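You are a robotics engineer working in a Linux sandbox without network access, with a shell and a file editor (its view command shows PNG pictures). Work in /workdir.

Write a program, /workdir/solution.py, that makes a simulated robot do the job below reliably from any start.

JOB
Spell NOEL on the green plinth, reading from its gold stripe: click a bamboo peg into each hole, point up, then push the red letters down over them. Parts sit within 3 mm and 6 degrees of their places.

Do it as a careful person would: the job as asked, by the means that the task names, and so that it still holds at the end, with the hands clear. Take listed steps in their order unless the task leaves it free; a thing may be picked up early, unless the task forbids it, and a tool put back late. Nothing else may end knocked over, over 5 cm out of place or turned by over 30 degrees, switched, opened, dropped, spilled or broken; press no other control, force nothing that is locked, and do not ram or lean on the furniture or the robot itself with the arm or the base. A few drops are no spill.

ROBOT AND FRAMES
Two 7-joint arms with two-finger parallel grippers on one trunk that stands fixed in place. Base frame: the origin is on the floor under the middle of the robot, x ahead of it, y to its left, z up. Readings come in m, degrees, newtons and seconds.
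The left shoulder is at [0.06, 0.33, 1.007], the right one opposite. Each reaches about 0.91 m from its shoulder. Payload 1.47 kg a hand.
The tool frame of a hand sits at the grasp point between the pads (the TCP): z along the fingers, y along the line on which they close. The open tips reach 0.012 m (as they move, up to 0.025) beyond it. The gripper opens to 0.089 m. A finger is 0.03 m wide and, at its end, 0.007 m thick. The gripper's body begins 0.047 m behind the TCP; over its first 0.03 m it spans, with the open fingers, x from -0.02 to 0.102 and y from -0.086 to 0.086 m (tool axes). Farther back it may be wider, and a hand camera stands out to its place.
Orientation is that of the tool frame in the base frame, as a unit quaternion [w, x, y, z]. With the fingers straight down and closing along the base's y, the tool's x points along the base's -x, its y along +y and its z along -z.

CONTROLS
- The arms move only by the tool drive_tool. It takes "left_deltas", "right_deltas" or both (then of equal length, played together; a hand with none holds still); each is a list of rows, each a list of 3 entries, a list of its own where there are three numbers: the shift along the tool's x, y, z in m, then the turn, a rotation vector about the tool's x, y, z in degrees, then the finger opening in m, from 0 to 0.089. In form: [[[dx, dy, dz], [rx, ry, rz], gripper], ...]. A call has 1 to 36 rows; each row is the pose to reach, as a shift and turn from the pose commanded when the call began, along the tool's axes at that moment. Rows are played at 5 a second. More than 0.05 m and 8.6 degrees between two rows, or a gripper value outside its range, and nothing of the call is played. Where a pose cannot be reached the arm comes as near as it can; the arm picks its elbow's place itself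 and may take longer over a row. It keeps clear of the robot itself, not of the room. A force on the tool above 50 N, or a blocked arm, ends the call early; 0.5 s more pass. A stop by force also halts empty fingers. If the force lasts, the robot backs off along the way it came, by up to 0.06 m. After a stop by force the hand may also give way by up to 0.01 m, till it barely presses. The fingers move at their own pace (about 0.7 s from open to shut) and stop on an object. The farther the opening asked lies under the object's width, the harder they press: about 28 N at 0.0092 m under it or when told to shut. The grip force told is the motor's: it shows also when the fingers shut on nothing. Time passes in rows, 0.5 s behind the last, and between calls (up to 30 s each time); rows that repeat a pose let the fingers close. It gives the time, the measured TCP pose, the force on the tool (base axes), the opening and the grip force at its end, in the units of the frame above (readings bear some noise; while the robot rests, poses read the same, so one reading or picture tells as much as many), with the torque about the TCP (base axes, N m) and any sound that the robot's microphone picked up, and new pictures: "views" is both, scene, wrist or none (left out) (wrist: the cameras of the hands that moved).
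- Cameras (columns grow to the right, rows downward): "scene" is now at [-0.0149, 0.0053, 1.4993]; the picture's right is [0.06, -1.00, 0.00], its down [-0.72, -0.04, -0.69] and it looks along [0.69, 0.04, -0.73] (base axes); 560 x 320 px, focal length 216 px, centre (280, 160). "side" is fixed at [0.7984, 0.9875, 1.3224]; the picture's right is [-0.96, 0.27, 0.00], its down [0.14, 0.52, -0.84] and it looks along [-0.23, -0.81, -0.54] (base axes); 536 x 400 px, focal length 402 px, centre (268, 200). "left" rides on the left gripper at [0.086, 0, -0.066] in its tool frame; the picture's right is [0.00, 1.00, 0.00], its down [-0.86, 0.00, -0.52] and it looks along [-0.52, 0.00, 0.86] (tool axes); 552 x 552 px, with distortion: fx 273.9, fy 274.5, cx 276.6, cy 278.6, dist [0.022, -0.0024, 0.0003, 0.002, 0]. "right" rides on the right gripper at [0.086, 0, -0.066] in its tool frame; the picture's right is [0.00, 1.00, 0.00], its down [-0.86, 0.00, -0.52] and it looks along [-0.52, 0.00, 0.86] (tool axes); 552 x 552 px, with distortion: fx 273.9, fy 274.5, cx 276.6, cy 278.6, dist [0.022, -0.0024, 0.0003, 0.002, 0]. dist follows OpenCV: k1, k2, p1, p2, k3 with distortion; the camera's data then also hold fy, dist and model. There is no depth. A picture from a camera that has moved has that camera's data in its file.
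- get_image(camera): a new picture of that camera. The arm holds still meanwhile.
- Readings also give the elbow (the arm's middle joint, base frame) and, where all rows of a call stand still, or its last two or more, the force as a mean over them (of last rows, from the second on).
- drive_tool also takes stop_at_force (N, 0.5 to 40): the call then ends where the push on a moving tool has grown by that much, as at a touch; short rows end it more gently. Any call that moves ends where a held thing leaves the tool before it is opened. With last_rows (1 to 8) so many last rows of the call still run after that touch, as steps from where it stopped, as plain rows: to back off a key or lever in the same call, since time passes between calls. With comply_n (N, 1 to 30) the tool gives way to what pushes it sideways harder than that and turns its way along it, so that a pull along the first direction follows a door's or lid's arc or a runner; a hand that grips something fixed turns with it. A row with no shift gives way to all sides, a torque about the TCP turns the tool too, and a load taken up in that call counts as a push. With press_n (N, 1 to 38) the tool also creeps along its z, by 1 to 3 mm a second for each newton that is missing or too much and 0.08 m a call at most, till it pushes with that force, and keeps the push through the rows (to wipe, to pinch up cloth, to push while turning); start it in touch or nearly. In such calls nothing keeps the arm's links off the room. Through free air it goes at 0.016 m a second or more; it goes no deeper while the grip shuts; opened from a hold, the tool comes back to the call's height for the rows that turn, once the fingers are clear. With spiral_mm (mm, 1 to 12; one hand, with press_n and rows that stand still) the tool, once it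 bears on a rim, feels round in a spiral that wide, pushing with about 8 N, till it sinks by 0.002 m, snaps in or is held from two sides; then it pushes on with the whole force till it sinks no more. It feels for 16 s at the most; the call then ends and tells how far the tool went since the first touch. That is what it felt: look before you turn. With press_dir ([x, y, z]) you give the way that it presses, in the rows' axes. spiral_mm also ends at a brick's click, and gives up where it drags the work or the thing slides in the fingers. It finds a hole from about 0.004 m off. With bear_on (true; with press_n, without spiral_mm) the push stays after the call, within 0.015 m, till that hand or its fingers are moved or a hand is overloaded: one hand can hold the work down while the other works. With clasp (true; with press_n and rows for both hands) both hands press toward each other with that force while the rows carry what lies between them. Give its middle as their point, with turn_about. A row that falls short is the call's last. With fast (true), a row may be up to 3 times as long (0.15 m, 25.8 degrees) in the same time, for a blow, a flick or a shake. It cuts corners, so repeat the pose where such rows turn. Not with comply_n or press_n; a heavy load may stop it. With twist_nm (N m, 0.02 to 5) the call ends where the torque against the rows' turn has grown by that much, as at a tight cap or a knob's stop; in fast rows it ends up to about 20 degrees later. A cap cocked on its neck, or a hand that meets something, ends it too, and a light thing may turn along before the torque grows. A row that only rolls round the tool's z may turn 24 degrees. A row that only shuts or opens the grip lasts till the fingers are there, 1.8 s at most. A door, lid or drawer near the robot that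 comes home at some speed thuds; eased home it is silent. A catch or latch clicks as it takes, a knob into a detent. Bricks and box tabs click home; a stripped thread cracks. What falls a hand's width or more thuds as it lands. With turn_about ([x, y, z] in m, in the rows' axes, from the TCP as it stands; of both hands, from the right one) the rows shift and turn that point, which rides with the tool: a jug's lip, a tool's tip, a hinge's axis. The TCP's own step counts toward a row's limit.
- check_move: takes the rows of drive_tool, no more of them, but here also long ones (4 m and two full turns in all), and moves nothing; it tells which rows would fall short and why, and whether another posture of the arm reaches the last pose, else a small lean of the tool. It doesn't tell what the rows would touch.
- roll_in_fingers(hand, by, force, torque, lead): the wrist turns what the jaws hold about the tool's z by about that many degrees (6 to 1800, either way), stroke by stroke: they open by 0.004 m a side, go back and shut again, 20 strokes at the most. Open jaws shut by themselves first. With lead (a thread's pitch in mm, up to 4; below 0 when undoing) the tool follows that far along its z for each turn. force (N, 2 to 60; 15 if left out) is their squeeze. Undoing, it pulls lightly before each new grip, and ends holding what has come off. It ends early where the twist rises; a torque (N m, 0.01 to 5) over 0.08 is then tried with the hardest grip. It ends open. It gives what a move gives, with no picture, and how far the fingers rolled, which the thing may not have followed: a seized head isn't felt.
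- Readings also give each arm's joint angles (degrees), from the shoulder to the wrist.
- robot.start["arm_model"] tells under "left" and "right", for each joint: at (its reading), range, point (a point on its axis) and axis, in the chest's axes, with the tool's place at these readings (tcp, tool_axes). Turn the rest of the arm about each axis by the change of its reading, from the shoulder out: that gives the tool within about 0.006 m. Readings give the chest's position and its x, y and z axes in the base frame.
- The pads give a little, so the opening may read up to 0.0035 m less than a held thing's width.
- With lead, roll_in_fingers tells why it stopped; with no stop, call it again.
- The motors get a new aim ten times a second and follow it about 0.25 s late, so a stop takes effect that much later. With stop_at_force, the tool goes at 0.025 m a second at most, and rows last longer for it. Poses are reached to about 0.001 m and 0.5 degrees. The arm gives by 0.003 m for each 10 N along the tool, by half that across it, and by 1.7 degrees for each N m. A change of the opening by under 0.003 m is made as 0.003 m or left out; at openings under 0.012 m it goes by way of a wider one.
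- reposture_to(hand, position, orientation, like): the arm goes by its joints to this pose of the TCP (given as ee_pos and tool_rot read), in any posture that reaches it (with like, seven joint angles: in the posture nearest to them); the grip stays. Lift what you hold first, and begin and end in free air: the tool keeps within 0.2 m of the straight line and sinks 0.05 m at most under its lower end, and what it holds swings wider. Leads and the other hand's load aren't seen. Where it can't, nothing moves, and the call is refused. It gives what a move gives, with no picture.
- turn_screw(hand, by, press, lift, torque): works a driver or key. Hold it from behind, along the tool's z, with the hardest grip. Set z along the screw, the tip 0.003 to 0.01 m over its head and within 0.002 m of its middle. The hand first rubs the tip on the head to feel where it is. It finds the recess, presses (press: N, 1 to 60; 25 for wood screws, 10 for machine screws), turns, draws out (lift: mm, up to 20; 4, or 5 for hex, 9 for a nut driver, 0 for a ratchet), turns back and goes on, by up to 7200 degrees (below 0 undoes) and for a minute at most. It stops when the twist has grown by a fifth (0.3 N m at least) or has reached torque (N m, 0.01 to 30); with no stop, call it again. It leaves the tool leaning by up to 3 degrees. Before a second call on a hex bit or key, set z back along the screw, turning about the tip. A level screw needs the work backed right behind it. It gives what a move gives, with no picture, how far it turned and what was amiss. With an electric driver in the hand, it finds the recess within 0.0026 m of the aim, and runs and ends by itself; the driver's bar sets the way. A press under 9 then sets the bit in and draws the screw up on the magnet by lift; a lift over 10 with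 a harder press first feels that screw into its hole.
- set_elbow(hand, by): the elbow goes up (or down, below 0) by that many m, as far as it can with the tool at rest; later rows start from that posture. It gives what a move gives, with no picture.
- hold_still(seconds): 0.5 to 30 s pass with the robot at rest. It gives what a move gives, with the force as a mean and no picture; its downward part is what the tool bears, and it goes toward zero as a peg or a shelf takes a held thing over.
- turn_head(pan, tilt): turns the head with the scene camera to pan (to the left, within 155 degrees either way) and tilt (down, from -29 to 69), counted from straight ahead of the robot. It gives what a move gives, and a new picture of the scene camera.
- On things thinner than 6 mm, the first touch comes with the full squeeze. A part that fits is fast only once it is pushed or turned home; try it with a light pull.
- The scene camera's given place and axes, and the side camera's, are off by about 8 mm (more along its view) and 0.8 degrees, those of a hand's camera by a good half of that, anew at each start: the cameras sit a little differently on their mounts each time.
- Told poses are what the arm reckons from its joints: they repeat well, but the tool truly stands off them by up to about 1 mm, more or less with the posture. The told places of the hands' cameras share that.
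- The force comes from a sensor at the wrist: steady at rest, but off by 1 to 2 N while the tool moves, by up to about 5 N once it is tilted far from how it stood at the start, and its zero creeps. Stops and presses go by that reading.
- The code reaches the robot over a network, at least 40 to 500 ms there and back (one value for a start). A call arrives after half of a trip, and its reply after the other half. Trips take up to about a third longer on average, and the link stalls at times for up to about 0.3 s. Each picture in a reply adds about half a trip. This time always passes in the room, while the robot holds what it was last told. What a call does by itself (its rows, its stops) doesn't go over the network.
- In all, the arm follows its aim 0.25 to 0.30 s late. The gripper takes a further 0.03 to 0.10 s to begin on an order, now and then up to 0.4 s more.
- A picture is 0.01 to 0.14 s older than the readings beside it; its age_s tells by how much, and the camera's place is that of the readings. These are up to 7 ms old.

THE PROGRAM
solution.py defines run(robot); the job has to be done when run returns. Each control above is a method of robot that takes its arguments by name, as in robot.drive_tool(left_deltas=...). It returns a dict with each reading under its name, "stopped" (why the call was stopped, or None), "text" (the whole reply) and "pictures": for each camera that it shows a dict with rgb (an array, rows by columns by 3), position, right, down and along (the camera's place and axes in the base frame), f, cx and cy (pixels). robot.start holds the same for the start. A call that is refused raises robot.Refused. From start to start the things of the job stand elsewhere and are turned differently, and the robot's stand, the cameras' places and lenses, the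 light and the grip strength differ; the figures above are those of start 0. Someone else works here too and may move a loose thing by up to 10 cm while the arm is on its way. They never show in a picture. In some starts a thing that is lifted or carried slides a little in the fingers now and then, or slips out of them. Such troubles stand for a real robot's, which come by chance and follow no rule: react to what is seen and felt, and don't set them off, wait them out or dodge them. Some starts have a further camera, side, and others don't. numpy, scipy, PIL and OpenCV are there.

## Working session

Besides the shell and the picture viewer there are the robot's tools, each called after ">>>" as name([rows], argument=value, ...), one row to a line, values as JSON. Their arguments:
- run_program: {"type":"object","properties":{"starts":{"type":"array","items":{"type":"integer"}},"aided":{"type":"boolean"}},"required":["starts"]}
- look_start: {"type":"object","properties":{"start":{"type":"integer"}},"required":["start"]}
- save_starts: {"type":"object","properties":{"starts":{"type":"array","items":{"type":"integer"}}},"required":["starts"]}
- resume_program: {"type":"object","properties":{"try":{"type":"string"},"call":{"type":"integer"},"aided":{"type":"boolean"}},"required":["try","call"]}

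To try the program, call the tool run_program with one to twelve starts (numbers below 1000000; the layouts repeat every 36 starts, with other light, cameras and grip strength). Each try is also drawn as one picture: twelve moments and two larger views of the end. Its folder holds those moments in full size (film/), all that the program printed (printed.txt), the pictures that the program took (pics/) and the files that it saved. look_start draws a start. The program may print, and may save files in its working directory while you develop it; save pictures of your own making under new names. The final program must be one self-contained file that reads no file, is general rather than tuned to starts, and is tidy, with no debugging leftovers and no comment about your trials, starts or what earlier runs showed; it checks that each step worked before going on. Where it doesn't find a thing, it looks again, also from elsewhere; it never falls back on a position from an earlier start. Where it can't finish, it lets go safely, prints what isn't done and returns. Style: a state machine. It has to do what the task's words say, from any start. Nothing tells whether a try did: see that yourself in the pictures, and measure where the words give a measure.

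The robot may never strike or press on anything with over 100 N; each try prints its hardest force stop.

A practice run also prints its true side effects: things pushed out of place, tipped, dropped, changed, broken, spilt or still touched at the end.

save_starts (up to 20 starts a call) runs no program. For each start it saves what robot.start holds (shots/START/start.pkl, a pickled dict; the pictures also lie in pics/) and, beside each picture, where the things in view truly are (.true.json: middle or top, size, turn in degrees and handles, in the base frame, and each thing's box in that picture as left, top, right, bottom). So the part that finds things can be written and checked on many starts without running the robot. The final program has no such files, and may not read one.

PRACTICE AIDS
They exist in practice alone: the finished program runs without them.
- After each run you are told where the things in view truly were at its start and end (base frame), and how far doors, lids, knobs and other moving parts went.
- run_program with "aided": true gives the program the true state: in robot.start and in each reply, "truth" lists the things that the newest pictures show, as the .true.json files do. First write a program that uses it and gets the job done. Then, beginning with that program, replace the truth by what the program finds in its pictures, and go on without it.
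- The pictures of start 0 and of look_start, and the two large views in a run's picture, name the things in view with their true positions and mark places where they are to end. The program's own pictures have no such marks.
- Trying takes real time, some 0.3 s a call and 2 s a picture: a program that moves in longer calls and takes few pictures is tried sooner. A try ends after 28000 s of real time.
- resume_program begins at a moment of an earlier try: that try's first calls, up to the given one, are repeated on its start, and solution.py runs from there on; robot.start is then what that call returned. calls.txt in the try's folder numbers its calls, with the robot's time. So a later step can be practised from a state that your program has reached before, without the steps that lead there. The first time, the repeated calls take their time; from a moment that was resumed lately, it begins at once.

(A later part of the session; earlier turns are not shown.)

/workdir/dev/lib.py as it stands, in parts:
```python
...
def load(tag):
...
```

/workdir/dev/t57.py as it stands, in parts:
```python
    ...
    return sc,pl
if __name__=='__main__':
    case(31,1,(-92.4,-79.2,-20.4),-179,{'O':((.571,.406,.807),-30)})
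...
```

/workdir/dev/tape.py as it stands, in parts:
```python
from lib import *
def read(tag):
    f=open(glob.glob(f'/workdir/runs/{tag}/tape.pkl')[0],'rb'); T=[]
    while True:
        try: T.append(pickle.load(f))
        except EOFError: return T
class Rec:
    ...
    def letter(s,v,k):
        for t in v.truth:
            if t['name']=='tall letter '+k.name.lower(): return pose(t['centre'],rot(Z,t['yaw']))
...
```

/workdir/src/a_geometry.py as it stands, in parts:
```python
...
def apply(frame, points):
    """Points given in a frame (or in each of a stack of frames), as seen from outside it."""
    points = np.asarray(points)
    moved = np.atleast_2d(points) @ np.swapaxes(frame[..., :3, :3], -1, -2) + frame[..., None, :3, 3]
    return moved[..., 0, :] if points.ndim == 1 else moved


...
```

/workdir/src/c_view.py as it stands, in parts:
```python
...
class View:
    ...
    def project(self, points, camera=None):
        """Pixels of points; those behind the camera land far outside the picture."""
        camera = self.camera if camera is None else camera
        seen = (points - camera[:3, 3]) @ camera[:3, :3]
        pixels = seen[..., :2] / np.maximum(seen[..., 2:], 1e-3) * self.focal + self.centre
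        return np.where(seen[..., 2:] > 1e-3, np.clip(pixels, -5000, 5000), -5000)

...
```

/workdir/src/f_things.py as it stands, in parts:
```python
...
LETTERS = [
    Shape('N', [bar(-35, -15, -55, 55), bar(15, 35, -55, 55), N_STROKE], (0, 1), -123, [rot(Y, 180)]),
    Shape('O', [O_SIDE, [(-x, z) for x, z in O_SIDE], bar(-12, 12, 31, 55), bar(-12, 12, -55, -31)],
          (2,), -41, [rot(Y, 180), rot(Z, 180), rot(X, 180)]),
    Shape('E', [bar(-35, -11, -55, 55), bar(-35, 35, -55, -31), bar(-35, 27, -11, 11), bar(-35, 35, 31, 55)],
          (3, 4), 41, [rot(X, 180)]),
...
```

```bash
cd /workdir && awk '/\[2[4-9][0-9]\] /{f=1} /\[43[0-9]\] /{f=0} f' runs/029_start25/log.txt | grep -v "CHOOSE\|locate" | cut -c1-200 | head -130
```

```text
    MOVE peg left 0/90 > 0/90 from [142.0, 0.0, 25.6] to [142.0, 0.0, 20.0] lean 0 rows 1
396s [242] APPROACH
    measure peg misfit 0.135 err [-0.2, 0.9, -1.7] tilt 0/0
399s [246] PRESS_PEG
    [248] drive_tool {'stopped': 'row 8 (left hand): the force on the tool changed by as much as was asked; the c'}
    [249] drive_tool {'heard': 'snap'}
    depth 18.8 clicked thumb tool 0 err [-1.5, 2.0, 0.3] tilt 0/1
411s [252] LET_GO
413s [254] INSPECT_PEGS
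    measure peg misfit 0.008 err [-0.3, 0.4, 0.2] tilt 0/0
    measure peg misfit 0.0 err [-0.3, 0.4, 0.3] tilt 0/0
    measure peg misfit 0.0 err [0.6, 0.2, -0.2] tilt 0/0
    measure peg misfit 0.0 err [0.4, 0.1, -0.0] tilt 0/0
    measure peg misfit 0.0 err [0.3, 0.2, -0.3] tilt 0/0
    measure peg misfit 0.0 err [0.3, -0.1, -0.5] tilt 0/0
    measure peg misfit 0.048 err [0.4, -0.2, -0.9] tilt 0/0
  !! The E has been moved.
435s [263] FIND_LETTERS
    L [-272.1, -86.9, 31.4] err [0.2, 0.9, 0.5] yaw 88/88.0 tilt 0/0
    O [-445.5, -124.2, -0.5] err [1.0, 0.4, 0.5] yaw -9/-94.0 tilt 90/90
    N [275.4, -25.7, 30.7] err [0.8, 0.3, -0.2] yaw 3/4.0 tilt 0/0
450s [271] FIND_LETTERS
    L [-272.1, -86.9, 31.4] err [0.2, 0.9, 0.5] yaw 88/88.0 tilt 0/0
    O [-445.5, -124.2, -0.5] err [1.0, 0.4, 0.5] yaw -9/-94.0 tilt 90/90
    N [275.4, -25.7, 30.7] err [0.8, 0.3, -0.2] yaw 3/4.0 tilt 0/0
    E [442.8, 2.7, -21.8] err [0.1, -0.1, -0.7] yaw -14/-14.0 tilt 90/90
    MOVE L left 0/81 > 0/-62 from [-272.1, -86.9, 31.4] to [123.0, 0.0, 55.0] lean 0 rows 28
450s [271] APPROACH
    measure L misfit 0.0 err [0.1, 1.1, 0.5] yaw 88/88.0 tilt 0/0
463s [277] GRIP
    w 17.6
469s [279] CARRY
476s [280] CHECK_GRIP
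    slip foot [-0.0, 2.7, -3.9] angle 0.1 fit err [-0.3, 1.7, -1.8] yaw -90/-90.0 tilt 0/0 nominal err [-0.3, -1.1, 2.2] yaw -90/-90.0 tilt 0/0
476s [282] PUSH_LETTER
    [285] drive_tool {'stopped': 'row 6 (left hand): the force on the tool changed by as much as was asked; the c'}
    [286] drive_tool {'stopped': 'row 5 (left hand): the force on the tool changed by as much as was asked; the c'}
    [287] drive_tool {'stopped': 'row 4 (left hand): the force on the tool changed by as much as was asked; the c'}
    off [-0.2, 0.3, 1.4] [-2.7, 2.9, 7.7] w 29.9
486s [288] LET_GO
    measure L misfit 0.001 err [0.8, 2.6, -1.8] yaw -90/-90.0 tilt 1/0
    after [-1.8, 1.1, -1.8] err [0.8, 2.6, -1.8] yaw -90/-90.0 tilt 1/0 True
    MOVE N left 15/47 > 15/-86 from [275.4, -25.7, 30.7] to [-123.0, 0.0, 55.0] lean 0 rows 23
490s [292] APPROACH
    measure N misfit 0.0 err [0.8, 1.8, -0.2] yaw 4/4.0 tilt 0/0
497s [296] GRIP
    w 17.6
503s [298] CARRY
512s [301] CHECK_GRIP
    slip foot [0.0, -0.4, -6.4] angle 1.0 fit err [0.3, 1.7, -1.7] yaw -90/-90.0 tilt 1/2 nominal err [0.3, 1.2, 4.7] yaw -90/-90.0 tilt 0/2
  !! The N has slid in the fingers.
    MOVE N left 14/-86 > 13/-86 from [-123.5, 0.0, 80.6] to [-123.0, 0.0, 55.0] lean 0 rows 2
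515s [304] CARRY
517s [306] CHECK_GRIP
    slip foot [-0.0, 0.1, 0.3] angle 0.5 fit err [0.3, 1.2, -1.2] yaw -90/-90.0 tilt 1/1 nominal err [0.4, 0.6, -1.5] yaw -90/-90.0 tilt 0/1
517s [308] PUSH_LETTER
    [313] drive_tool {'stopped': 'row 7 (left hand): the force on the tool changed by as much as was asked; the c'}
    off [0.4, -0.0, -1.8] [-1.5, 0.6, 2.4] w 29.9
526s [314] LET_GO
    measure N misfit 0.001 err [1.3, 2.2, -1.5] yaw -90/-90.0 tilt 0/0
    after [-0.5, 1.3, -1.5] err [1.3, 2.2, -1.5] yaw -90/-90.0 tilt 0/0 True
    cpu 3.7
    MOVE O left 0/-122 > 0/-70 from [-445.5, -124.2, -0.5] to [-280.0, -125.0, 11.0] lean 90 rows 5
529s [318] APPROACH
    measure O misfit 0.0 err [1.0, 1.1, 0.6] yaw -7/-94.0 tilt 90/90
540s [323] GRIP
    w 17.6
546s [326] CARRY
550s [328] CHECK_GRIP
    slip foot [-0.1, 0.1, -1.0] angle -0.6 fit err [-0.4, 1.0, -2.0] yaw 113/-63.0 tilt 90/90 nominal err [-0.3, 0.9, -1.6] yaw -30/-63.0 tilt 90/90
550s [330] SET_DOWN
    [332] drive_tool {'stopped': 'row 14 (left hand): the force on the tool changed by as much as was asked; the '}
    off [-0.8, -0.9, -1.8] [-0.2, 0.4, 0.2] w 17.6
555s [332] LET_GO
    measure O misfit 0.0 err [1.2, 1.0, -0.4] yaw -164/-53.0 tilt 90/90
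    after [-239.1, -124.9, -44.5] err [1.2, 1.0, -0.4] yaw -164/-53.0 tilt 90/90 False
    MOVE O left 74/-112 > 15/-72 from [-280.1, -124.9, 10.5] to [-41.0, 0.0, 55.0] lean 0 rows 14
559s [336] APPROACH
    measure O misfit 0.001 err [1.1, 1.3, -0.3] yaw -144/-53.0 tilt 90/90
567s [341] GRIP
    w 17.6
573s [343] CARRY
577s [344] CHECK_GRIP
    slip foot [0.0, 3.5, -5.4] angle -4.1 fit err [-0.3, 0.5, -2.6] yaw 90/-90.0 tilt 4/0 nominal err [-0.3, 0.9, 2.9] yaw 90/-90.0 tilt 0/0
  !! The O has slid in the fingers.
    MOVE O left 14/-70 > 10/-73 from [-40.6, -62.0, 81.5] to [-41.0, 0.0, 55.0] lean 0 rows 1
577s [346] CARRY
579s [347] CHECK_GRIP
    slip foot [-0.0, -0.0, 0.5] angle -0.2 fit err [-0.5, 0.9, -2.2] yaw 90/-90.0 tilt 0/4 nominal err [-0.5, 1.0, -2.7] yaw 90/-90.0 tilt 0/4
579s [349] PUSH_LETTER
    [352] drive_tool {'stopped': 'row 7 (left hand): the force on the tool changed by as much as was asked; the c'}
    [353] drive_tool {'stopped': 'row 4 (left hand): the force on the tool changed by as much as was asked; the c'}
    [354] drive_tool {'stopped': 'row 4 (left hand): the force on the tool changed by as much as was asked; the c'}
    [355] drive_tool {'stopped': 'row 4 (left hand): the force on the tool changed by as much as was asked; the c'}
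  !! The O does not go down over its pegs.
    slip foot [0.0, -0.2, 1.0] angle -0.0 fit err [0.4, -0.2, -2.3] yaw 90/-90.0 tilt 0/4 nominal err [0.4, 0.0, -3.3] yaw 90/-90.0 tilt 0/4
    off [-62.3, 7.9, 31.6] [-0.2, 0.2, -0.1] w 17.6
    MOVE O left 10/-71 > 10/102 from [-40.9, -62.0, 87.0] to [-41.0, 0.0, 55.0] lean 0 rows 26
592s [358] CARRY
599s [359] CHECK_GRIP
    slip foot [-0.0, 4.0, 1.1] angle 3.5 fit err [0.4, 0.1, -2.1] yaw -90/90.0 tilt 3/4 nominal err [0.3, -0.6, -3.1] yaw -90/90.0 tilt 1/4
599s [361] PUSH_LETTER
    off [0.2, -1.6, -2.6] [0.2, -1.6, 1.8] w 29.3
607s [366] LET_GO
    measure O misfit 0.001 err [-1.0, 0.7, -0.5] yaw -90/90.0 tilt 1/0
    after [-0.0, -0.9, -0.6] err [-1.0, 0.7, -0.5] yaw -90/90.0 tilt 1/0 True
    MOVE E right W 15/-102 > 75/-110 from [442.8, 2.7, -21.8] to [280.0, -125.0, 31.0] lean 0 rows 22
610s [370] APPROACH
    measure E misfit 0.0 err [0.7, 0.5, -0.7] yaw -14/-14.0 tilt 90/90
625s [377] GRIP
    w 43.1
631s [379] CARRY
637s [380] CHECK_GRIP
    slip foot [1.1, -0.6, 2.4] angle -0.2 fit err [-0.1, -0.0, -0.0] yaw 60/59.0 tilt 0/0 nominal err [-1.4, 0.7, -2.5] yaw 60/59.0 tilt 0/0
637s [382] SET_DOWN
    off [0.4, -0.0, -2.7] [0.1, -0.1, 0.1] w 42.0
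642s [384] LET_GO
    measure E misfit 0.001 err [0.3, 0.6, -0.2] yaw 60/59.0 tilt 0/0
  !! The N has been moved.
    after [239.2, -123.2, -24.3] err [0.3, 0.6, -0.2] yaw 60/59.0 tilt 0/0 False
646s [388] FIND_LETTERS
    L [121.2, 1.1, 53.2] err [0.8, 3.6, -1.8] yaw -90/-90.0 tilt 1/0
    O [-41.0, -0.9, 54.4] err [-1.0, 0.7, -0.5] yaw -90/90.0 tilt 1/0
    E [280.2, -123.2, 30.7] err [0.3, 0.6, -0.2] yaw 60/59.0 tilt 0/0
660s [395] FIND_LETTERS
    L [121.2, 1.1, 53.2] err [0.8, 3.6, -1.8] yaw -90/-90.0 tilt 1/0
    O [-41.0, -0.9, 54.4] err [-1.0, 0.7, -0.5] yaw -90/90.0 tilt 1/0
    E [280.2, -123.2, 30.7] err [0.3, 0.6, -0.2] yaw 60/59.0 tilt 0/0
683s [405] FIND_LETTERS
    L [121.2, 1.1, 53.2] err [0.8, 3.6, -1.8] yaw -90/-90.0 tilt 1/0
```

```bash
cd /workdir && ls -la runs/029_start25/tape.pkl runs/029_start21/tape.pkl runs/029_start34/tape.pkl; df -h /workdir | tail -1; du -sh runs; cat > dev/t59.py <<'EOF'
from tape import *
import tape
def read_upto(tag,upto):
    f=open(glob.glob(f'/workdir/runs/{tag}/tape.pkl')[0],'rb'); T=[]
    while len(T)<=upto:
        try: T.append(pickle.load(f))
        except EOFError: break
    return T
if __name__=='__main__':
    tag=sys.argv[1]; ns=list(map(int,sys.argv[2:])); tape.read=lambda t:read_upto(t,max(ns))
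    R=Rec(tag); ims=[]
    for n in ns:
        n=max(k for k in R.V if k<=n); v=R.V[n]; im=np.ascontiguousarray(v.rgb[...,::-1].clip(0,255).astype(np.uint8)); im[v.hidden]=im[v.hidden]*.6+[80,0,0]
        for k in LETTERS:
            f=R.letter(v,k)
            if f is not None:
                for piece in k.pieces:
                    p=v.project(apply(f,piece)); cv2.polylines(im,[cv2.convexHull(np.rint(p*16).astype(np.int32))],True,(255,255,0),1,cv2.LINE_AA,4)
        cv2.putText(im,str(n),(3,14),0,.5,(255,255,255),1); ims.append(im)
    cv2.imwrite('/tmp/a.png',np.vstack([np.hstack((ims+[ims[0]*0]*2)[i:i+min(3,len(ims))]) for i in range(0,len(ims),3)]))
EOF
sed -i 's/^def read(tag):/def read(tag):/' dev/tape.py; python3 dev/t59.py 029_start25 263 387 388 409 432; awk '/\[39[5-9]\] /{f=1} /\[43[0-9]\] /{f=0} f' runs/029_start25/log.txt | grep -v "CHOOSE\|locate" | cut -c1-200 | head -40
```

```text
-rw-r--r-- 1 agent agent 172264618 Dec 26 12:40 runs/029_start21/tape.pkl
-rw-r--r-- 1 agent agent 344647556 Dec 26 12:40 runs/029_start25/tape.pkl
-rw-r--r-- 1 agent agent 274239140 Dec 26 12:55 runs/029_start34/tape.pkl
/dev/vda        252G   14G   68G  17% /
12G	runs
660s [395] FIND_LETTERS
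    L [121.2, 1.1, 53.2] err [0.8, 3.6, -1.8] yaw -90/-90.0 tilt 1/0
    O [-41.0, -0.9, 54.4] err [-1.0, 0.7, -0.5] yaw -90/90.0 tilt 1/0
    E [280.2, -123.2, 30.7] err [0.3, 0.6, -0.2] yaw 60/59.0 tilt 0/0
683s [405] FIND_LETTERS
    L [121.2, 1.1, 53.2] err [0.8, 3.6, -1.8] yaw -90/-90.0 tilt 1/0
    O [-41.0, -0.9, 54.4] err [-1.0, 0.7, -0.5] yaw -90/90.0 tilt 1/0
    E [280.2, -123.2, 30.7] err [0.3, 0.6, -0.2] yaw 60/59.0 tilt 0/0
    N [-122.6, 1.3, 55.2] err [1.2, 1.4, 0.3] yaw -90/-90.0 tilt 0/0
    MOVE E left 0/-73 > 0/111 from [280.2, -123.2, 30.7] to [41.0, 0.0, 55.0] lean 0 rows 31
683s [405] APPROACH
  !! The O has been moved.
694s [410] FIND_LETTERS
    L [121.2, 1.1, 53.2] err [0.8, 3.6, -1.8] yaw -90/-90.0 tilt 1/0
    E [280.2, -123.2, 30.7] err [0.3, 0.6, -0.2] yaw 60/59.0 tilt 0/0
    N [-122.6, 1.3, 55.2] err [1.2, 1.4, 0.3] yaw -90/-90.0 tilt 0/0
707s [418] FIND_LETTERS
    L [121.2, 1.1, 53.2] err [0.8, 3.6, -1.8] yaw -90/-90.0 tilt 1/0
    E [280.2, -123.2, 30.7] err [0.3, 0.6, -0.2] yaw 60/59.0 tilt 0/0
    N [-122.6, 1.3, 55.2] err [1.2, 1.4, 0.3] yaw -90/-90.0 tilt 0/0
730s [428] FIND_LETTERS
    L [121.2, 1.1, 53.2] err [0.8, 3.6, -1.8] yaw -90/-90.0 tilt 1/0
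    E [280.2, -123.2, 30.7] err [0.3, 0.6, -0.2] yaw 60/59.0 tilt 0/0
    N [-122.6, 1.3, 55.2] err [1.2, 1.4, 0.3] yaw -90/-90.0 tilt 0/0
    O [-41.1, 0.8, 55.1] err [0.7, 0.8, 0.2] yaw 90/90.0 tilt 0/0
    MOVE E left 0/-73 > 0/111 from [280.2, -123.2, 30.7] to [41.0, 0.0, 55.0] lean 0 rows 31
730s [428] APPROACH
  !! The O has been moved.
```

View /tmp/a.png

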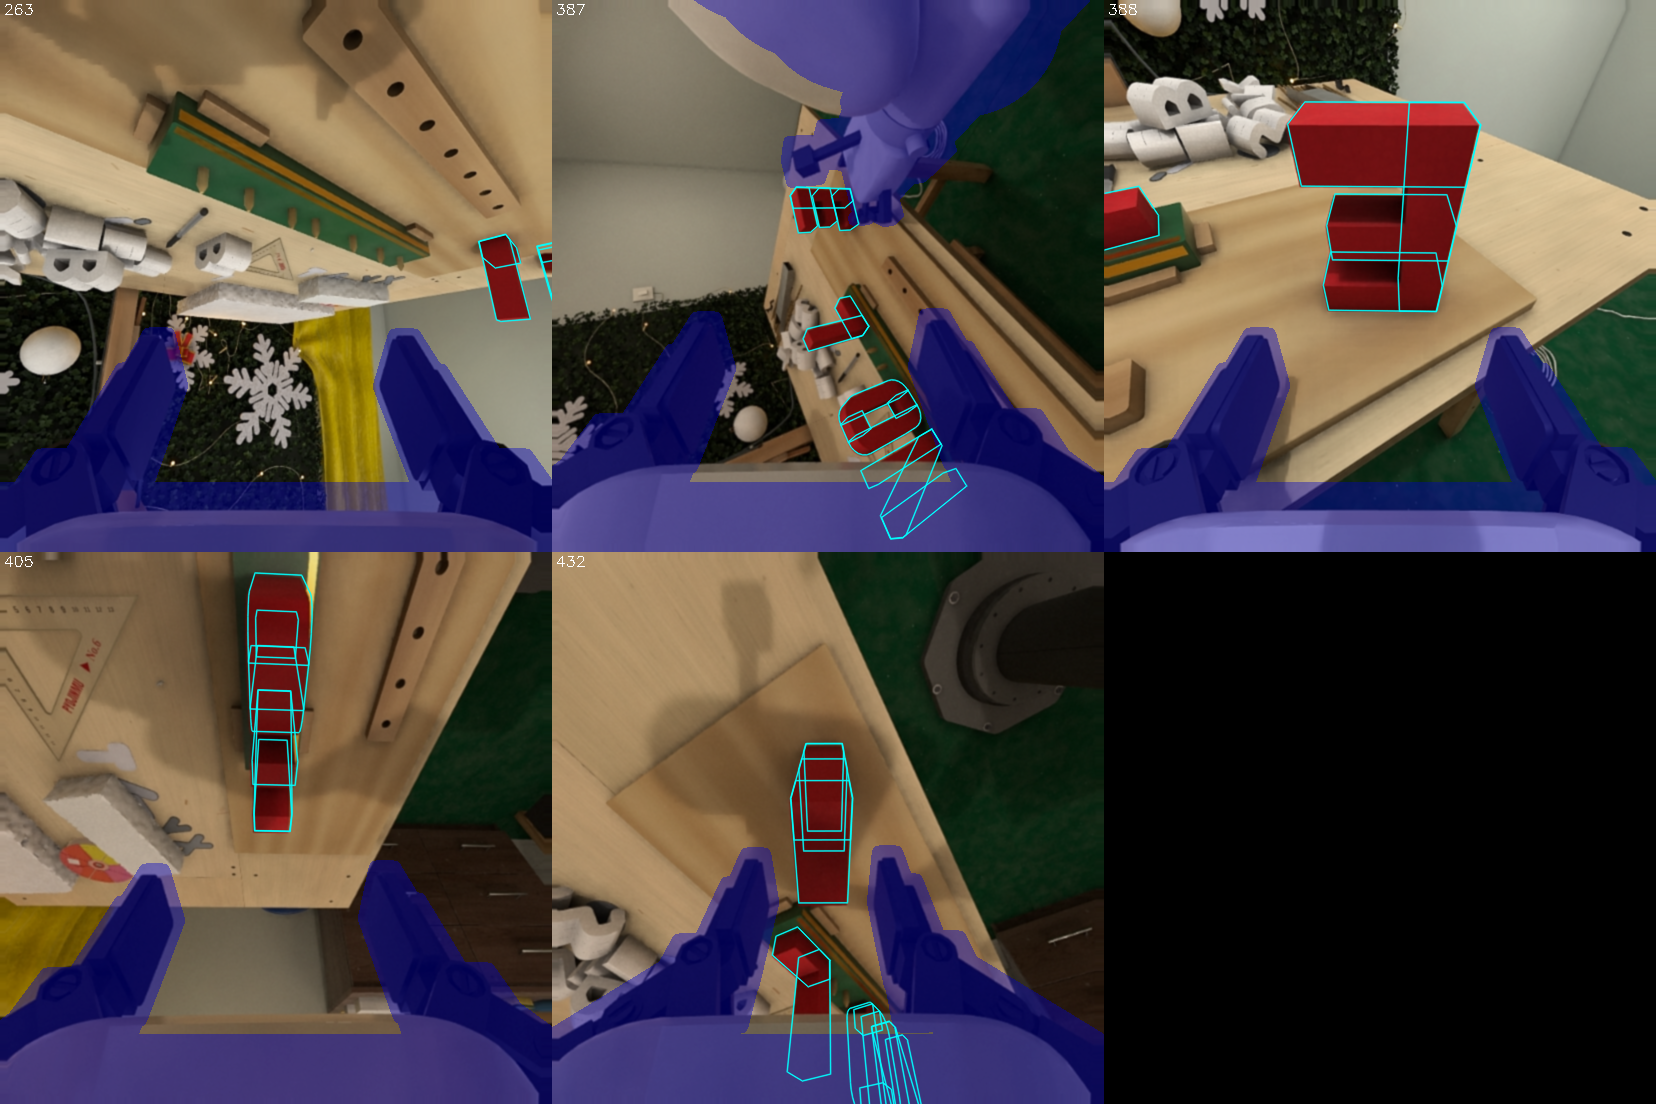

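```bash
cd /workdir && awk '/\[3[2-9][0-9]\] /{f=1} /\[5[6-9][0-9]\] /{f=0} f' runs/029_start34/log.txt | grep -v "CHOOSE\|locate\|APPROACH\|CARRY\|  w " | sed 's/the force on the tool changed by as much as was asked.*//' | cut -c1-170 | head -150
```

```text
619s [322] CHECK_GRIP
619s [322] AIM_PEG
    aimed err [-1.2, 2.6, 0.4] tilt 0/1
619s [323] ENTER_HOLE
    [325] drive_tool {'stopped': 'row 14 (right hand): 
    depth 5.3   tool 30 err [-0.7, 2.7, -0.4] tilt 0/1
624s [325] SINK_PEG
    depth 10.0   tool 30 err [-0.7, 3.2, -0.1] tilt 0/0
634s [329] LET_GO
    MOVE peg left 8/6 > 8/6 from [21.0, 0.0, 28.0] to [21.0, 0.0, 20.0] lean 0 rows 1
    measure peg misfit 0.0 err [-0.4, 0.3, 0.5] tilt 0/0
653s [339] PRESS_PEG
    [342] drive_tool {'stopped': 'row 12 (left hand): 
    [344] hold_still {'heard': 'snap'}
    depth 19.1 clicked thumb tool 8 err [-4.0, -0.3, -0.3] tilt 0/0
666s [346] LET_GO
668s [347] INSPECT_PEGS
    measure peg misfit 0.032 err [-0.5, -0.3, -0.2] tilt 0/0
    measure peg misfit 0.0 err [-0.9, -0.4, 0.7] tilt 0/0
    measure peg misfit 0.0 err [-1.2, -0.3, 1.1] tilt 0/0
    measure peg misfit 0.0 err [-0.9, 0.0, 1.5] tilt 0/0
    measure peg misfit 0.0 err [-1.0, 0.3, 1.4] tilt 0/0
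    measure peg misfit 0.08 err [-0.9, 0.6, 0.9] tilt 0/0
    measure peg misfit 0.0 err [-0.7, -0.2, 1.2] tilt 0/0
    MOVE O left 30/103 > 29/97 from [-302.6, -158.9, 31.0] to [-41.0, 0.0, 55.0] lean 0 rows 10
    measure O misfit 0.0 err [-0.9, -0.9, -0.2] yaw 124/124.0 tilt 0/0
702s [365] GRIP
712s [368] CHECK_GRIP
    slip foot [-0.0, -2.2, 1.2] angle -0.8 fit err [0.2, -0.8, 0.8] yaw 90/90.0 tilt 1/1 nominal err [0.2, 0.6, -0.3] yaw 90/90.0 tilt 0/1
712s [370] PUSH_LETTER
    [373] drive_tool {'stopped': 'row 8 (left hand): 
    off [-0.1, -0.6, 0.2] [-0.4, -1.9, 2.5] w 29.9
718s [374] LET_GO
    measure O misfit 0.004 err [-0.9, -0.4, 0.7] yaw 90/90.0 tilt 1/0
    after [2.3, -0.3, 0.8] err [-0.9, -0.4, 0.7] yaw 90/90.0 tilt 1/0 True
    MOVE N right W 0/131 > 0/12 from [236.7, -125.7, 31.0] to [235.0, -125.0, 31.0] lean 0 rows 18
    measure N misfit 0.0 err [0.6, -0.3, -0.2] yaw 59/60.0 tilt 0/0
740s [388] GRIP
753s [391] CHECK_GRIP
    slip foot [0.8, 0.5, -4.9] angle 2.5 fit err [-2.7, -1.7, -1.0] yaw -60/-60.0 tilt 2/0 nominal err [-1.4, -1.0, 4.0] yaw -60/-60.0 tilt 0/0
753s [393] SET_DOWN
    [395] drive_tool {'stopped': 'row 10 (right hand): 
    off [0.4, 0.3, 4.2] [0.3, -0.3, 0.1] w 41.5
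758s [395] LET_GO
    measure N misfit 0.001 err [-0.2, -1.6, -0.2] yaw -59/-60.0 tilt 0/0
    after [358.6, -124.3, -24.1] err [-0.2, -1.6, -0.2] yaw -59/-60.0 tilt 0/0 False
    MOVE N left 15/-19 > 15/-83 from [235.6, -124.3, 30.9] to [-123.0, 0.0, 55.0] lean 0 rows 10
    measure N misfit 0.0 err [-1.4, -0.1, -0.3] yaw -60/-60.0 tilt 0/0
780s [408] GRIP
791s [411] CHECK_GRIP
    slip foot [-0.0, -0.3, -2.0] angle -0.6 fit err [-0.4, -0.4, -1.6] yaw -90/-90.0 tilt 1/0 nominal err [-0.4, 0.5, 0.4] yaw -90/-90.0 tilt 0/0
791s [413] PUSH_LETTER
    [416] drive_tool {'stopped': 'row 8 (left hand): 
    off [-0.3, -0.5, 0.6] [-0.1, -1.8, 6.1] w 29.9
798s [417] LET_GO
    measure N misfit 0.0 err [0.1, 0.2, -1.3] yaw -90/-90.0 tilt 1/0
    after [1.7, -0.3, -1.1] err [0.1, 0.2, -1.3] yaw -90/-90.0 tilt 1/0 True
    MOVE L left W 0/-76 > 0/25 from [-293.4, -65.5, 31.0] to [60.0, -76.0, 31.0] lean 0 rows 13
    measure L misfit 0.0 err [-1.5, 0.0, -0.2] yaw -162/-162.0 tilt 0/0
809s [426] GRIP
822s [431] CHECK_GRIP
    slip foot [0.6, -0.0, 1.8] angle -0.5 fit err [-0.3, 1.1, 0.9] yaw -90/-90.0 tilt 1/0 nominal err [-1.3, 1.1, -0.9] yaw -90/-90.0 tilt 0/0
822s [433] SET_DOWN
    [435] drive_tool {'stopped': 'row 14 (left hand): 
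    off [-0.5, 0.0, -0.9] [-0.7, 0.1, 0.5] w 13.9
828s [435] LET_GO
    measure L misfit 0.001 err [-1.4, -0.7, 0.2] yaw -92/-90.0 tilt 0/0
    after [-62.4, -76.7, -23.7] err [-1.4, -0.7, 0.2] yaw -92/-90.0 tilt 0/0 False
    MOVE L right 29/68 > 29/75 from [60.6, -76.7, 31.3] to [123.0, 0.0, 55.0] lean 0 rows 5
    measure L misfit 0.0 err [1.2, -1.1, 0.2] yaw -90/-90.0 tilt 0/0
845s [446] GRIP
854s [449] CHECK_GRIP
    slip foot [-0.0, 0.4, -2.6] angle 2.0 fit err [0.5, -3.2, -3.2] yaw -90/-90.0 tilt 2/0 nominal err [0.5, -1.6, -0.6] yaw -90/-90.0 tilt 0/0
854s [451] PUSH_LETTER
    [454] drive_tool {'stopped': 'row 7 (right hand): 
    [455] drive_tool {'stopped': 'row 6 (right hand): 
    [456] drive_tool {'stopped': 'row 5 (right hand): 
    off [0.5, -1.0, 0.6] [-0.1, -4.5, 5.3] w 29.9
864s [457] LET_GO
    measure L misfit 0.009 err [0.5, -1.7, -0.9] yaw -89/-90.0 tilt 1/0
    after [3.6, 1.2, -0.7] err [0.5, -1.7, -0.9] yaw -89/-90.0 tilt 1/0 True
    MOVE E right 0/76 > 0/76 from [235.8, -35.6, 30.9] to [280.0, -125.0, 31.0] lean 0 rows 3
    measure E misfit 0.0 err [1.7, -1.5, -0.3] yaw 90/90.0 tilt 0/0
876s [466] GRIP
885s [469] CHECK_GRIP
    slip foot [0.0, -2.2, -1.1] angle 1.3 fit err [-0.0, -4.6, -2.1] yaw 90/90.0 tilt 1/0 nominal err [-0.0, -1.1, -1.0] yaw 90/90.0 tilt 0/0
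885s [471] SET_DOWN
    [473] drive_tool {'stopped': 'row 13 (right hand): 
    off [0.9, 0.4, -0.7] [0.4, -0.3, 0.3] w 17.7
890s [473] LET_GO
    measure E misfit 0.005 err [0.7, -1.1, -0.6] yaw 91/92.0 tilt 0/0
    after [238.1, -128.4, -24.4] err [0.7, -1.1, -0.6] yaw 91/92.0 tilt 0/0 False
    MOVE E right 44/70 > 45/-104 from [279.1, -128.4, 30.6] to [41.0, 0.0, 55.0] lean 0 rows 36
    measure E misfit 0.0 err [0.9, -1.1, -0.4] yaw 91/92.0 tilt 0/0
901s [482] GRIP
916s [486] CHECK_GRIP
    slip foot [0.0, -2.1, -1.9] angle 0.7 fit err [0.4, 0.7, -0.6] yaw -90/-90.0 tilt 1/0 nominal err [0.4, 2.1, 1.2] yaw -90/-90.0 tilt 0/0
916s [488] PUSH_LETTER
    [491] drive_tool {'stopped': 'row 8 (right hand): 
    off [-0.4, -0.2, 0.8] [-0.5, -1.5, 3.9] w 29.6
922s [491] LET_GO
    measure E misfit 0.049 err [-2.3, -4.7, -0.4] yaw -94/-90.0 tilt 2/0
    after [7.6, -2.6, -0.2] err [-2.3, -4.7, -0.4] yaw -94/-90.0 tilt 2/0 False
    MOVE E right 45/-107 > 45/-104 from [48.6, -2.6, 54.8] to [41.0, 0.0, 55.0] lean 0 rows 1
    measure E misfit None err [-3.6, -6.0, -0.2] yaw -87/-90.0 tilt 2/0
927s [498] GRIP
936s [501] CHECK_GRIP
    slip foot [0.0, 2.9, -0.1] angle 2.3 fit err [-0.6, 1.0, -0.6] yaw -90/-89.0 tilt 2/1 nominal err [-0.6, -4.1, -0.5] yaw -90/-89.0 tilt 0/1
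936s [503] PUSH_LETTER
    [506] drive_tool {'stopped': 'row 6 (right hand): 
    [507] drive_tool {'stopped': 'row 5 (right hand): 
    [509] drive_tool {'stopped': 'row 8 (right hand): 
    [510] drive_tool {'stopped': 'row 4 (right hand): 
    [511] drive_tool {'stopped': 'row 4 (right hand): 
    [512] drive_tool {'stopped': 'row 3 (right hand): 
    off [2.3, -0.1, 8.4] [-1.4, 0.9, 3.9] w 29.9
953s [512] LET_GO
    measure E misfit 0.071 err [6.0, -8.7, -5.0] yaw -86/-91.0 tilt 8/8
    after [12.6, 13.7, -1.8] err [6.0, -8.7, -5.0] yaw -86/-91.0 tilt 8/8 False
    MOVE E left 28/-73 > 30/-98 from [53.4, 17.1, 53.0] to [-235.0, -35.0, 31.0] lean 0 rows 17
  !! The N has been moved.
  !! The O has been moved.
972s [524] FIND_LETTERS
    E [53.6, 13.7, 53.2] err [6.0, -8.7, -5.0] yaw -86/-91.0 tilt 8/8
    L [126.6, 1.2, 54.3] err [-4.5, 0.3, -4.9] yaw -89/-91.0 tilt 1/8
986s [533] FIND_LETTERS
    cpu 3.9
    E [53.6, 13.7, 53.2] err [6.0, -8.7, -5.0] yaw -86/-91.0 tilt 8/8
    L [126.6, 1.2, 54.3] err [-4.5, 0.3, -4.9] yaw -89/-91.0 tilt 1/8
    N [-117.7, 8.7, 58.3] err [-1.9, -1.5, -0.9] yaw -91/-91.0 tilt 8/8
1005s [541] FIND_LETTERS
    E [53.6, 13.7, 53.2] err [6.0, -8.7, -5.0] yaw -86/-91.0 tilt 8/8
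    L [126.6, 1.2, 54.3] err [-4.5, 0.3, -4.9] yaw -89/-91.0 tilt 1/8
    N [-117.7, 8.7, 58.3] err [-1.9, -1.5, -0.9] yaw -91/-91.0 tilt 8/8
    O [-36.8, 7.4, 58.6] err [-2.2, -0.3, -0.6] yaw 89/89.0 tilt 8/8
    MOVE N left 15/-86 > 15/-85 from [-117.6, 12.1, 58.1] to [-123.0, 0.0, 55.0] lean 0 rows 7
    measure N misfit 0.0 err [-1.3, -0.1, -0.9] yaw -91/-91.0 tilt 8/8
1019s [546] GRIP
  !! GRIP: the fingers shut to 33 mm
1030s [550] RECOVER
1030s [550] FIND_LETTERS
    E [53.6, 13.7, 53.2] err [3.0, -7.7, -6.0] yaw -86/-92.0 tilt 8/8
    L [126.6, 1.2, 54.3] err [-7.5, 0.3, -4.9] yaw -89/-92.0 tilt 1/8
    O [-36.8, 7.4, 58.6] err [-5.2, -0.3, -0.6] yaw 89/89.0 tilt 8/8
1047s [558] FIND_LETTERS
    E [53.6, 13.7, 53.2] err [3.0, -7.7, -6.0] yaw -86/-92.0 tilt 8/8
    L [126.6, 1.2, 54.3] err [-7.5, 0.3, -4.9] yaw -89/-92.0 tilt 1/8
    O [-36.8, 7.4, 58.6] err [-5.2, -0.3, -0.6] yaw 89/89.0 tilt 8/8
    N [-117.0, 13.2, 57.9] err [-1.4, -1.2, -0.3] yaw -92/-91.0 tilt 7/8
    MOVE N left 15/92 > 15/94 from [-116.9, 16.7, 57.8] to [-123.0, 0.0, 55.0] lean 0 rows 7
```

```bash
cd /workdir && awk '/\[1[4-9][0-9]\] /{f=1} /\[5[2-9][0-9]\] /{f=0} f' runs/029_start21/log.txt | grep -v "CHOOSE\|APPROACH\|CARRY\|  w \|CHECK_GRIP" | sed 's/the force on the tool changed by as much as was asked.*//' | cut -c1-150 | head -190
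```

```text
298s [142] GRIP
306s [145] AIM_PEG
    locate_end [0.0, 0.4, -0.0] 0.984
    locate_hole [-0.8, 0.0, 0.0] 0.931
    aimed err [4.3, 0.7, -0.4] tilt 0/0
306s [146] ENTER_HOLE
    [148] drive_tool {'stopped': 'row 13 (left hand): 
    depth 11.7   tool 30 err [4.2, 1.2, -0.1] tilt 0/0
315s [150] SINK_PEG
    depth 11.7   tool 30 err [4.2, 1.2, -0.1] tilt 0/0
315s [150] LET_GO
    MOVE peg left 29/-149 > 29/-149 from [21.0, 0.0, 26.3] to [21.0, 0.0, 20.0] lean 0 rows 1
    measure peg misfit 0.0 err [4.1, 1.4, -1.7] tilt 0/0
322s [157] GRIP
328s [159] SINK_PEG
    depth 13.5   tool 30 err [4.1, 0.2, -1.9] tilt 0/1
328s [159] PRESS_PEG
    depth 22.8   tool 31 err [8.4, 0.9, -8.2] tilt 1/1
339s [163] LET_GO
    MOVE peg left 29/-149 > 29/-149 from [21.0, 0.0, 26.0] to [21.0, 0.0, 20.0] lean 0 rows 1
    measure peg misfit 0.0 err [4.3, 1.5, -1.6] tilt 0/0
348s [170] GRIP
352s [172] SINK_PEG
    depth 13.2   tool 30 err [3.9, 0.2, -0.6] tilt 0/1
352s [172] PRESS_PEG
    [173] drive_tool {'heard': 'snap'}
    depth 22.7 clicked  tool 31 err [5.9, 0.0, -5.1] tilt 1/0
357s [174] LET_GO
    MOVE peg left 42/-115 > 41/128 from [40.0, -120.0, 14.0] to [53.0, 0.0, 26.0] lean 0 rows 45
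    measure peg misfit 0.098 err [4.3, 0.6, -0.4] tilt 0/0
368s [182] GRIP
384s [186] AIM_PEG
    locate_end [0.2, 0.0, 0.4] 0.971
    locate_hole [-2.2, -2.0, 0.0] 0.905
    aimed err [3.1, -2.5, -0.3] tilt 0/0
384s [187] ENTER_HOLE
    [189] drive_tool {'stopped': 'row 13 (left hand): 
    depth 10.6   tool 43 err [2.7, -2.7, 0.0] tilt 1/1
393s [191] SINK_PEG
    depth 10.6   tool 43 err [2.7, -2.7, 0.0] tilt 1/1
393s [191] LET_GO
    MOVE peg left 42/128 > 42/128 from [53.0, 0.0, 27.4] to [53.0, 0.0, 20.0] lean 0 rows 1
    measure peg misfit 0.0 err [3.5, -2.2, -0.9] tilt 0/1
398s [196] GRIP
403s [198] SINK_PEG
    depth 12.7   tool 42 err [2.2, -1.6, -2.1] tilt 0/1
403s [198] PRESS_PEG
    depth 22.8   tool 43 err [3.1, -3.5, -6.2] tilt 1/1
415s [202] LET_GO
    MOVE peg left 42/128 > 42/128 from [53.0, 0.0, 26.0] to [53.0, 0.0, 20.0] lean 0 rows 1
    measure peg misfit 0.139 err [2.7, -0.8, -0.7] tilt 0/0
424s [210] GRIP
429s [212] SINK_PEG
    depth 17.6   tool 42 err [2.5, -0.8, -0.9] tilt 0/1
429s [212] PRESS_PEG
    [213] drive_tool {'heard': 'snap'}
    depth 22.8 clicked  tool 43 err [3.2, -2.3, -4.2] tilt 1/2
434s [214] LET_GO
    MOVE peg right 15/-23 > 14/-1 from [120.0, -120.0, 14.0] to [142.0, 0.0, 26.0] lean 0 rows 10
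    measure peg misfit None err [2.6, -1.4, -0.4] tilt 0/0
455s [225] GRIP
464s [228] AIM_PEG
    aimed err [2.5, 0.3, -0.9] tilt 0/0
464s [229] ENTER_HOLE
    [231] drive_tool {'stopped': 'row 10 (right hand): 
    depth -10.3   tool 15 err [2.7, 0.4, -1.1] tilt 0/1
483s [237] AIM_PEG
    aimed err [2.7, 0.4, -1.1] tilt 0/1
483s [238] ENTER_HOLE
    [240] drive_tool {'stopped': 'row 8 (right hand): 
    depth -10.4   tool 15 err [2.1, 1.0, -1.0] tilt 0/1
501s [245] AIM_PEG
    aimed err [2.1, 1.0, -1.0] tilt 0/1
501s [246] ENTER_HOLE
    [248] drive_tool {'stopped': 'row 8 (right hand): 
    depth -10.8   tool 15 err [1.7, 0.0, -0.6] tilt 0/1
518s [252] AIM_PEG
    aimed err [1.7, 1.0, -0.6] tilt 0/1
518s [253] ENTER_HOLE
    [255] drive_tool {'stopped': 'row 9 (right hand): 
    depth -11.3   tool 15 err [2.6, 0.9, -0.1] tilt 0/2
535s [259] AIM_PEG
    aimed err [2.6, 0.9, -0.1] tilt 0/1
535s [260] ENTER_HOLE
    [262] drive_tool {'stopped': 'row 8 (right hand): 
  !! The peg does not go into its hole.
    depth -11.2   tool 15 err [2.4, -0.0, -0.2] tilt 0/2
551s [266] PUT_AWAY
    [268] drive_tool {'stopped': 'row 6 (right hand): 
559s [270] FIND_PEGS
574s [277] FIND_PEGS
    loose [281.0, 7.3, 14.1] heading 125 err [0.8, 0.3, -0.3] tilt 0/0
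    MOVE peg right 14/42 > 14/-1 from [281.0, 7.3, 14.1] to [142.0, 0.0, 26.0] lean 0 rows 6
    measure peg misfit 0.0 err [0.1, 1.3, -0.3] tilt 0/0
581s [281] GRIP
589s [284] AIM_PEG
    aimed err [-0.1, 0.1, -2.1] tilt 0/0
589s [285] ENTER_HOLE
    [287] drive_tool {'stopped': 'row 9 (right hand): 
    depth -11.0   tool 15 err [0.2, 0.3, -0.4] tilt 0/0
606s [291] AIM_PEG
    aimed err [0.2, 0.3, -0.4] tilt 0/0
606s [292] ENTER_HOLE
    [294] drive_tool {'stopped': 'row 8 (right hand): 
    depth -10.8   tool 15 err [0.7, 0.3, -0.6] tilt 0/3
624s [299] AIM_PEG
    aimed err [0.7, 0.3, -0.6] tilt 0/3
624s [300] ENTER_HOLE
    [303] drive_tool {'stopped': 'row 8 (right hand): 
    depth -10.6   tool 15 err [0.2, -0.2, -0.8] tilt 0/4
643s [308] AIM_PEG
    aimed err [0.2, -0.2, -0.8] tilt 0/4
643s [309] ENTER_HOLE
    [312] drive_tool {'stopped': 'row 8 (right hand): 
    depth -11.1   tool 15 err [0.4, 0.5, -0.3] tilt 0/5
660s [316] AIM_PEG
    aimed err [0.4, 0.5, -0.3] tilt 0/5
660s [317] ENTER_HOLE
    [320] drive_tool {'stopped': 'row 8 (right hand): 
  !! The peg does not go into its hole.
    depth -11.4   tool 15 err [0.6, 0.4, 0.0] tilt 0/6
678s [324] PUT_AWAY
    [326] drive_tool {'stopped': 'row 6 (right hand): 
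685s [328] FIND_PEGS
701s [335] FIND_PEGS
    loose [282.2, 7.4, 14.1] heading 119 err [0.9, -0.9, -0.3] tilt 0/0
    MOVE peg right 14/26 > 14/-1 from [282.2, 7.4, 14.1] to [142.0, 0.0, 26.0] lean 0 rows 5
    measure peg misfit 0.0 err [0.1, 0.8, -0.3] tilt 0/0
708s [339] GRIP
716s [342] AIM_PEG
    aimed err [0.2, 0.3, -0.6] tilt 0/0
716s [343] ENTER_HOLE
    [345] drive_tool {'stopped': 'row 9 (right hand): 
    depth 11.1   tool 15 err [1.2, -0.0, -0.5] tilt 0/2
734s [349] SINK_PEG
    depth 11.1   tool 15 err [1.2, -0.0, -0.5] tilt 0/2
734s [349] LET_GO
    MOVE peg right 15/145 > 15/161 from [142.0, 0.0, 26.9] to [142.0, 0.0, 20.0] lean 0 rows 5
    measure peg misfit None err [3.7, -0.7, -0.5] tilt 0/2
744s [355] PRESS_PEG
    [358] drive_tool {'stopped': 'row 8 (right hand): 
    [359] drive_tool {'heard': 'snap'}
    depth 18.4 clicked thumb tool 16 err [-3.6, -1.3, 0.2] tilt 0/0
759s [362] LET_GO
    MOVE E right 14/74 > 14/54 from [126.2, -73.8, 30.4] to [235.0, -35.0, 31.0] lean 0 rows 7
    measure E misfit 0.0 err [-1.0, 0.8, -1.0] yaw 89/89.0 tilt 0/0
769s [368] GRIP
    slip foot [0.0, 0.1, 1.2] angle -0.2 fit err [1.4, 0.9, 0.8] yaw 60/60.0 tilt 0/1 nominal err [1.3, 0.7, -0.4] yaw 60/60.0 tilt 0/1
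779s [373] SET_DOWN
    off [0.6, 0.3, -0.8] [-0.3, -0.9, 3.6] w 18.0
785s [375] LET_GO
    measure E misfit 0.014 err [-0.3, 3.2, -0.4] yaw 60/60.0 tilt 0/0
    after [191.9, -34.5, -24.0] err [-0.3, 3.2, -0.4] yaw 60/60.0 tilt 0/0 False
    MOVE peg right 29/128 > 29/136 from [80.0, -120.0, 14.0] to [101.0, -0.0, 26.0] lean 0 rows 4
    measure peg misfit 0.033 err [2.3, -1.4, -0.4] tilt 0/0
799s [384] GRIP
807s [387] AIM_PEG
    locate_end [-0.8, -1.3, -0.9] 0.986
    locate_hole [-2.4, -1.0, 0.0] 0.942
    aimed err [2.4, -1.3, -1.0] tilt 0/0
807s [388] ENTER_HOLE
    [390] drive_tool {'stopped': 'row 10 (right hand): 
    depth 6.4   tool 30 err [1.3, -2.2, -0.8] tilt 0/1
821s [392] SINK_PEG
    depth 11.2   tool 30 err [1.9, -1.3, -0.6] tilt 0/1
825s [394] LET_GO
    MOVE peg right 15/-151 > 15/-151 from [101.0, 0.0, 26.8] to [101.0, 0.0, 20.0] lean 0 rows 1
    measure peg misfit 0.007 err [0.1, -0.6, 0.1] tilt 0/1
840s [402] PRESS_PEG
    [404] drive_tool {'stopped': 'row 11 (right hand): 
    [405] drive_tool {'heard': 'snap'}
    depth 18.7 clicked thumb tool 16 err [-5.0, -2.9, -0.1] tilt 0/0
854s [408] LET_GO
856s [409] INSPECT_PEGS
    measure peg misfit 0.044 err [0.1, 0.4, 0.2] tilt 0/0
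    measure peg misfit 0.009 err [0.6, 0.3, -0.0] tilt 0/0
    measure peg misfit 0.003 err [1.1, 0.3, -0.1] tilt 0/0
    measure peg misfit 0.0 err [1.5, 0.2, -0.6] tilt 0/0
    measure peg misfit 0.0 err [1.9, 0.2, -0.1] tilt 0/0
    measure peg misfit 0.016 err [2.2, 0.1, -0.6] tilt 0/0
    measure peg misfit 0.028 err [2.7, 0.7, -1.0] tilt 0/0
    MOVE O left 30/79 > 30/-82 from [-216.5, -153.9, 31.0] to [-41.0, -4.8, 54.8] lean 5 rows 25
    measure O misfit 0.0 err [0.5, 1.8, -0.4] yaw 56/56.0 tilt 0/0
888s [424] GRIP
    slip foot [0.1, -1.0, -1.1] angle 0.1 fit err [1.1, 1.7, -0.6] yaw -90/-90.0 tilt 5/5 nominal err [1.0, 2.6, 0.5] yaw -90/-90.0 tilt 5/5
903s [430] PUSH_LETTER
    [435] drive_tool {'stopped': 'row 6 (left hand): 
    off [2.0, 1.8, 3.1] [2.7, 2.2, 5.1] w 29.6
914s [436] LET_GO
    measure O misfit 0.003 err [2.3, 1.3, -1.5] yaw -85/-85.0 tilt 0/0
```

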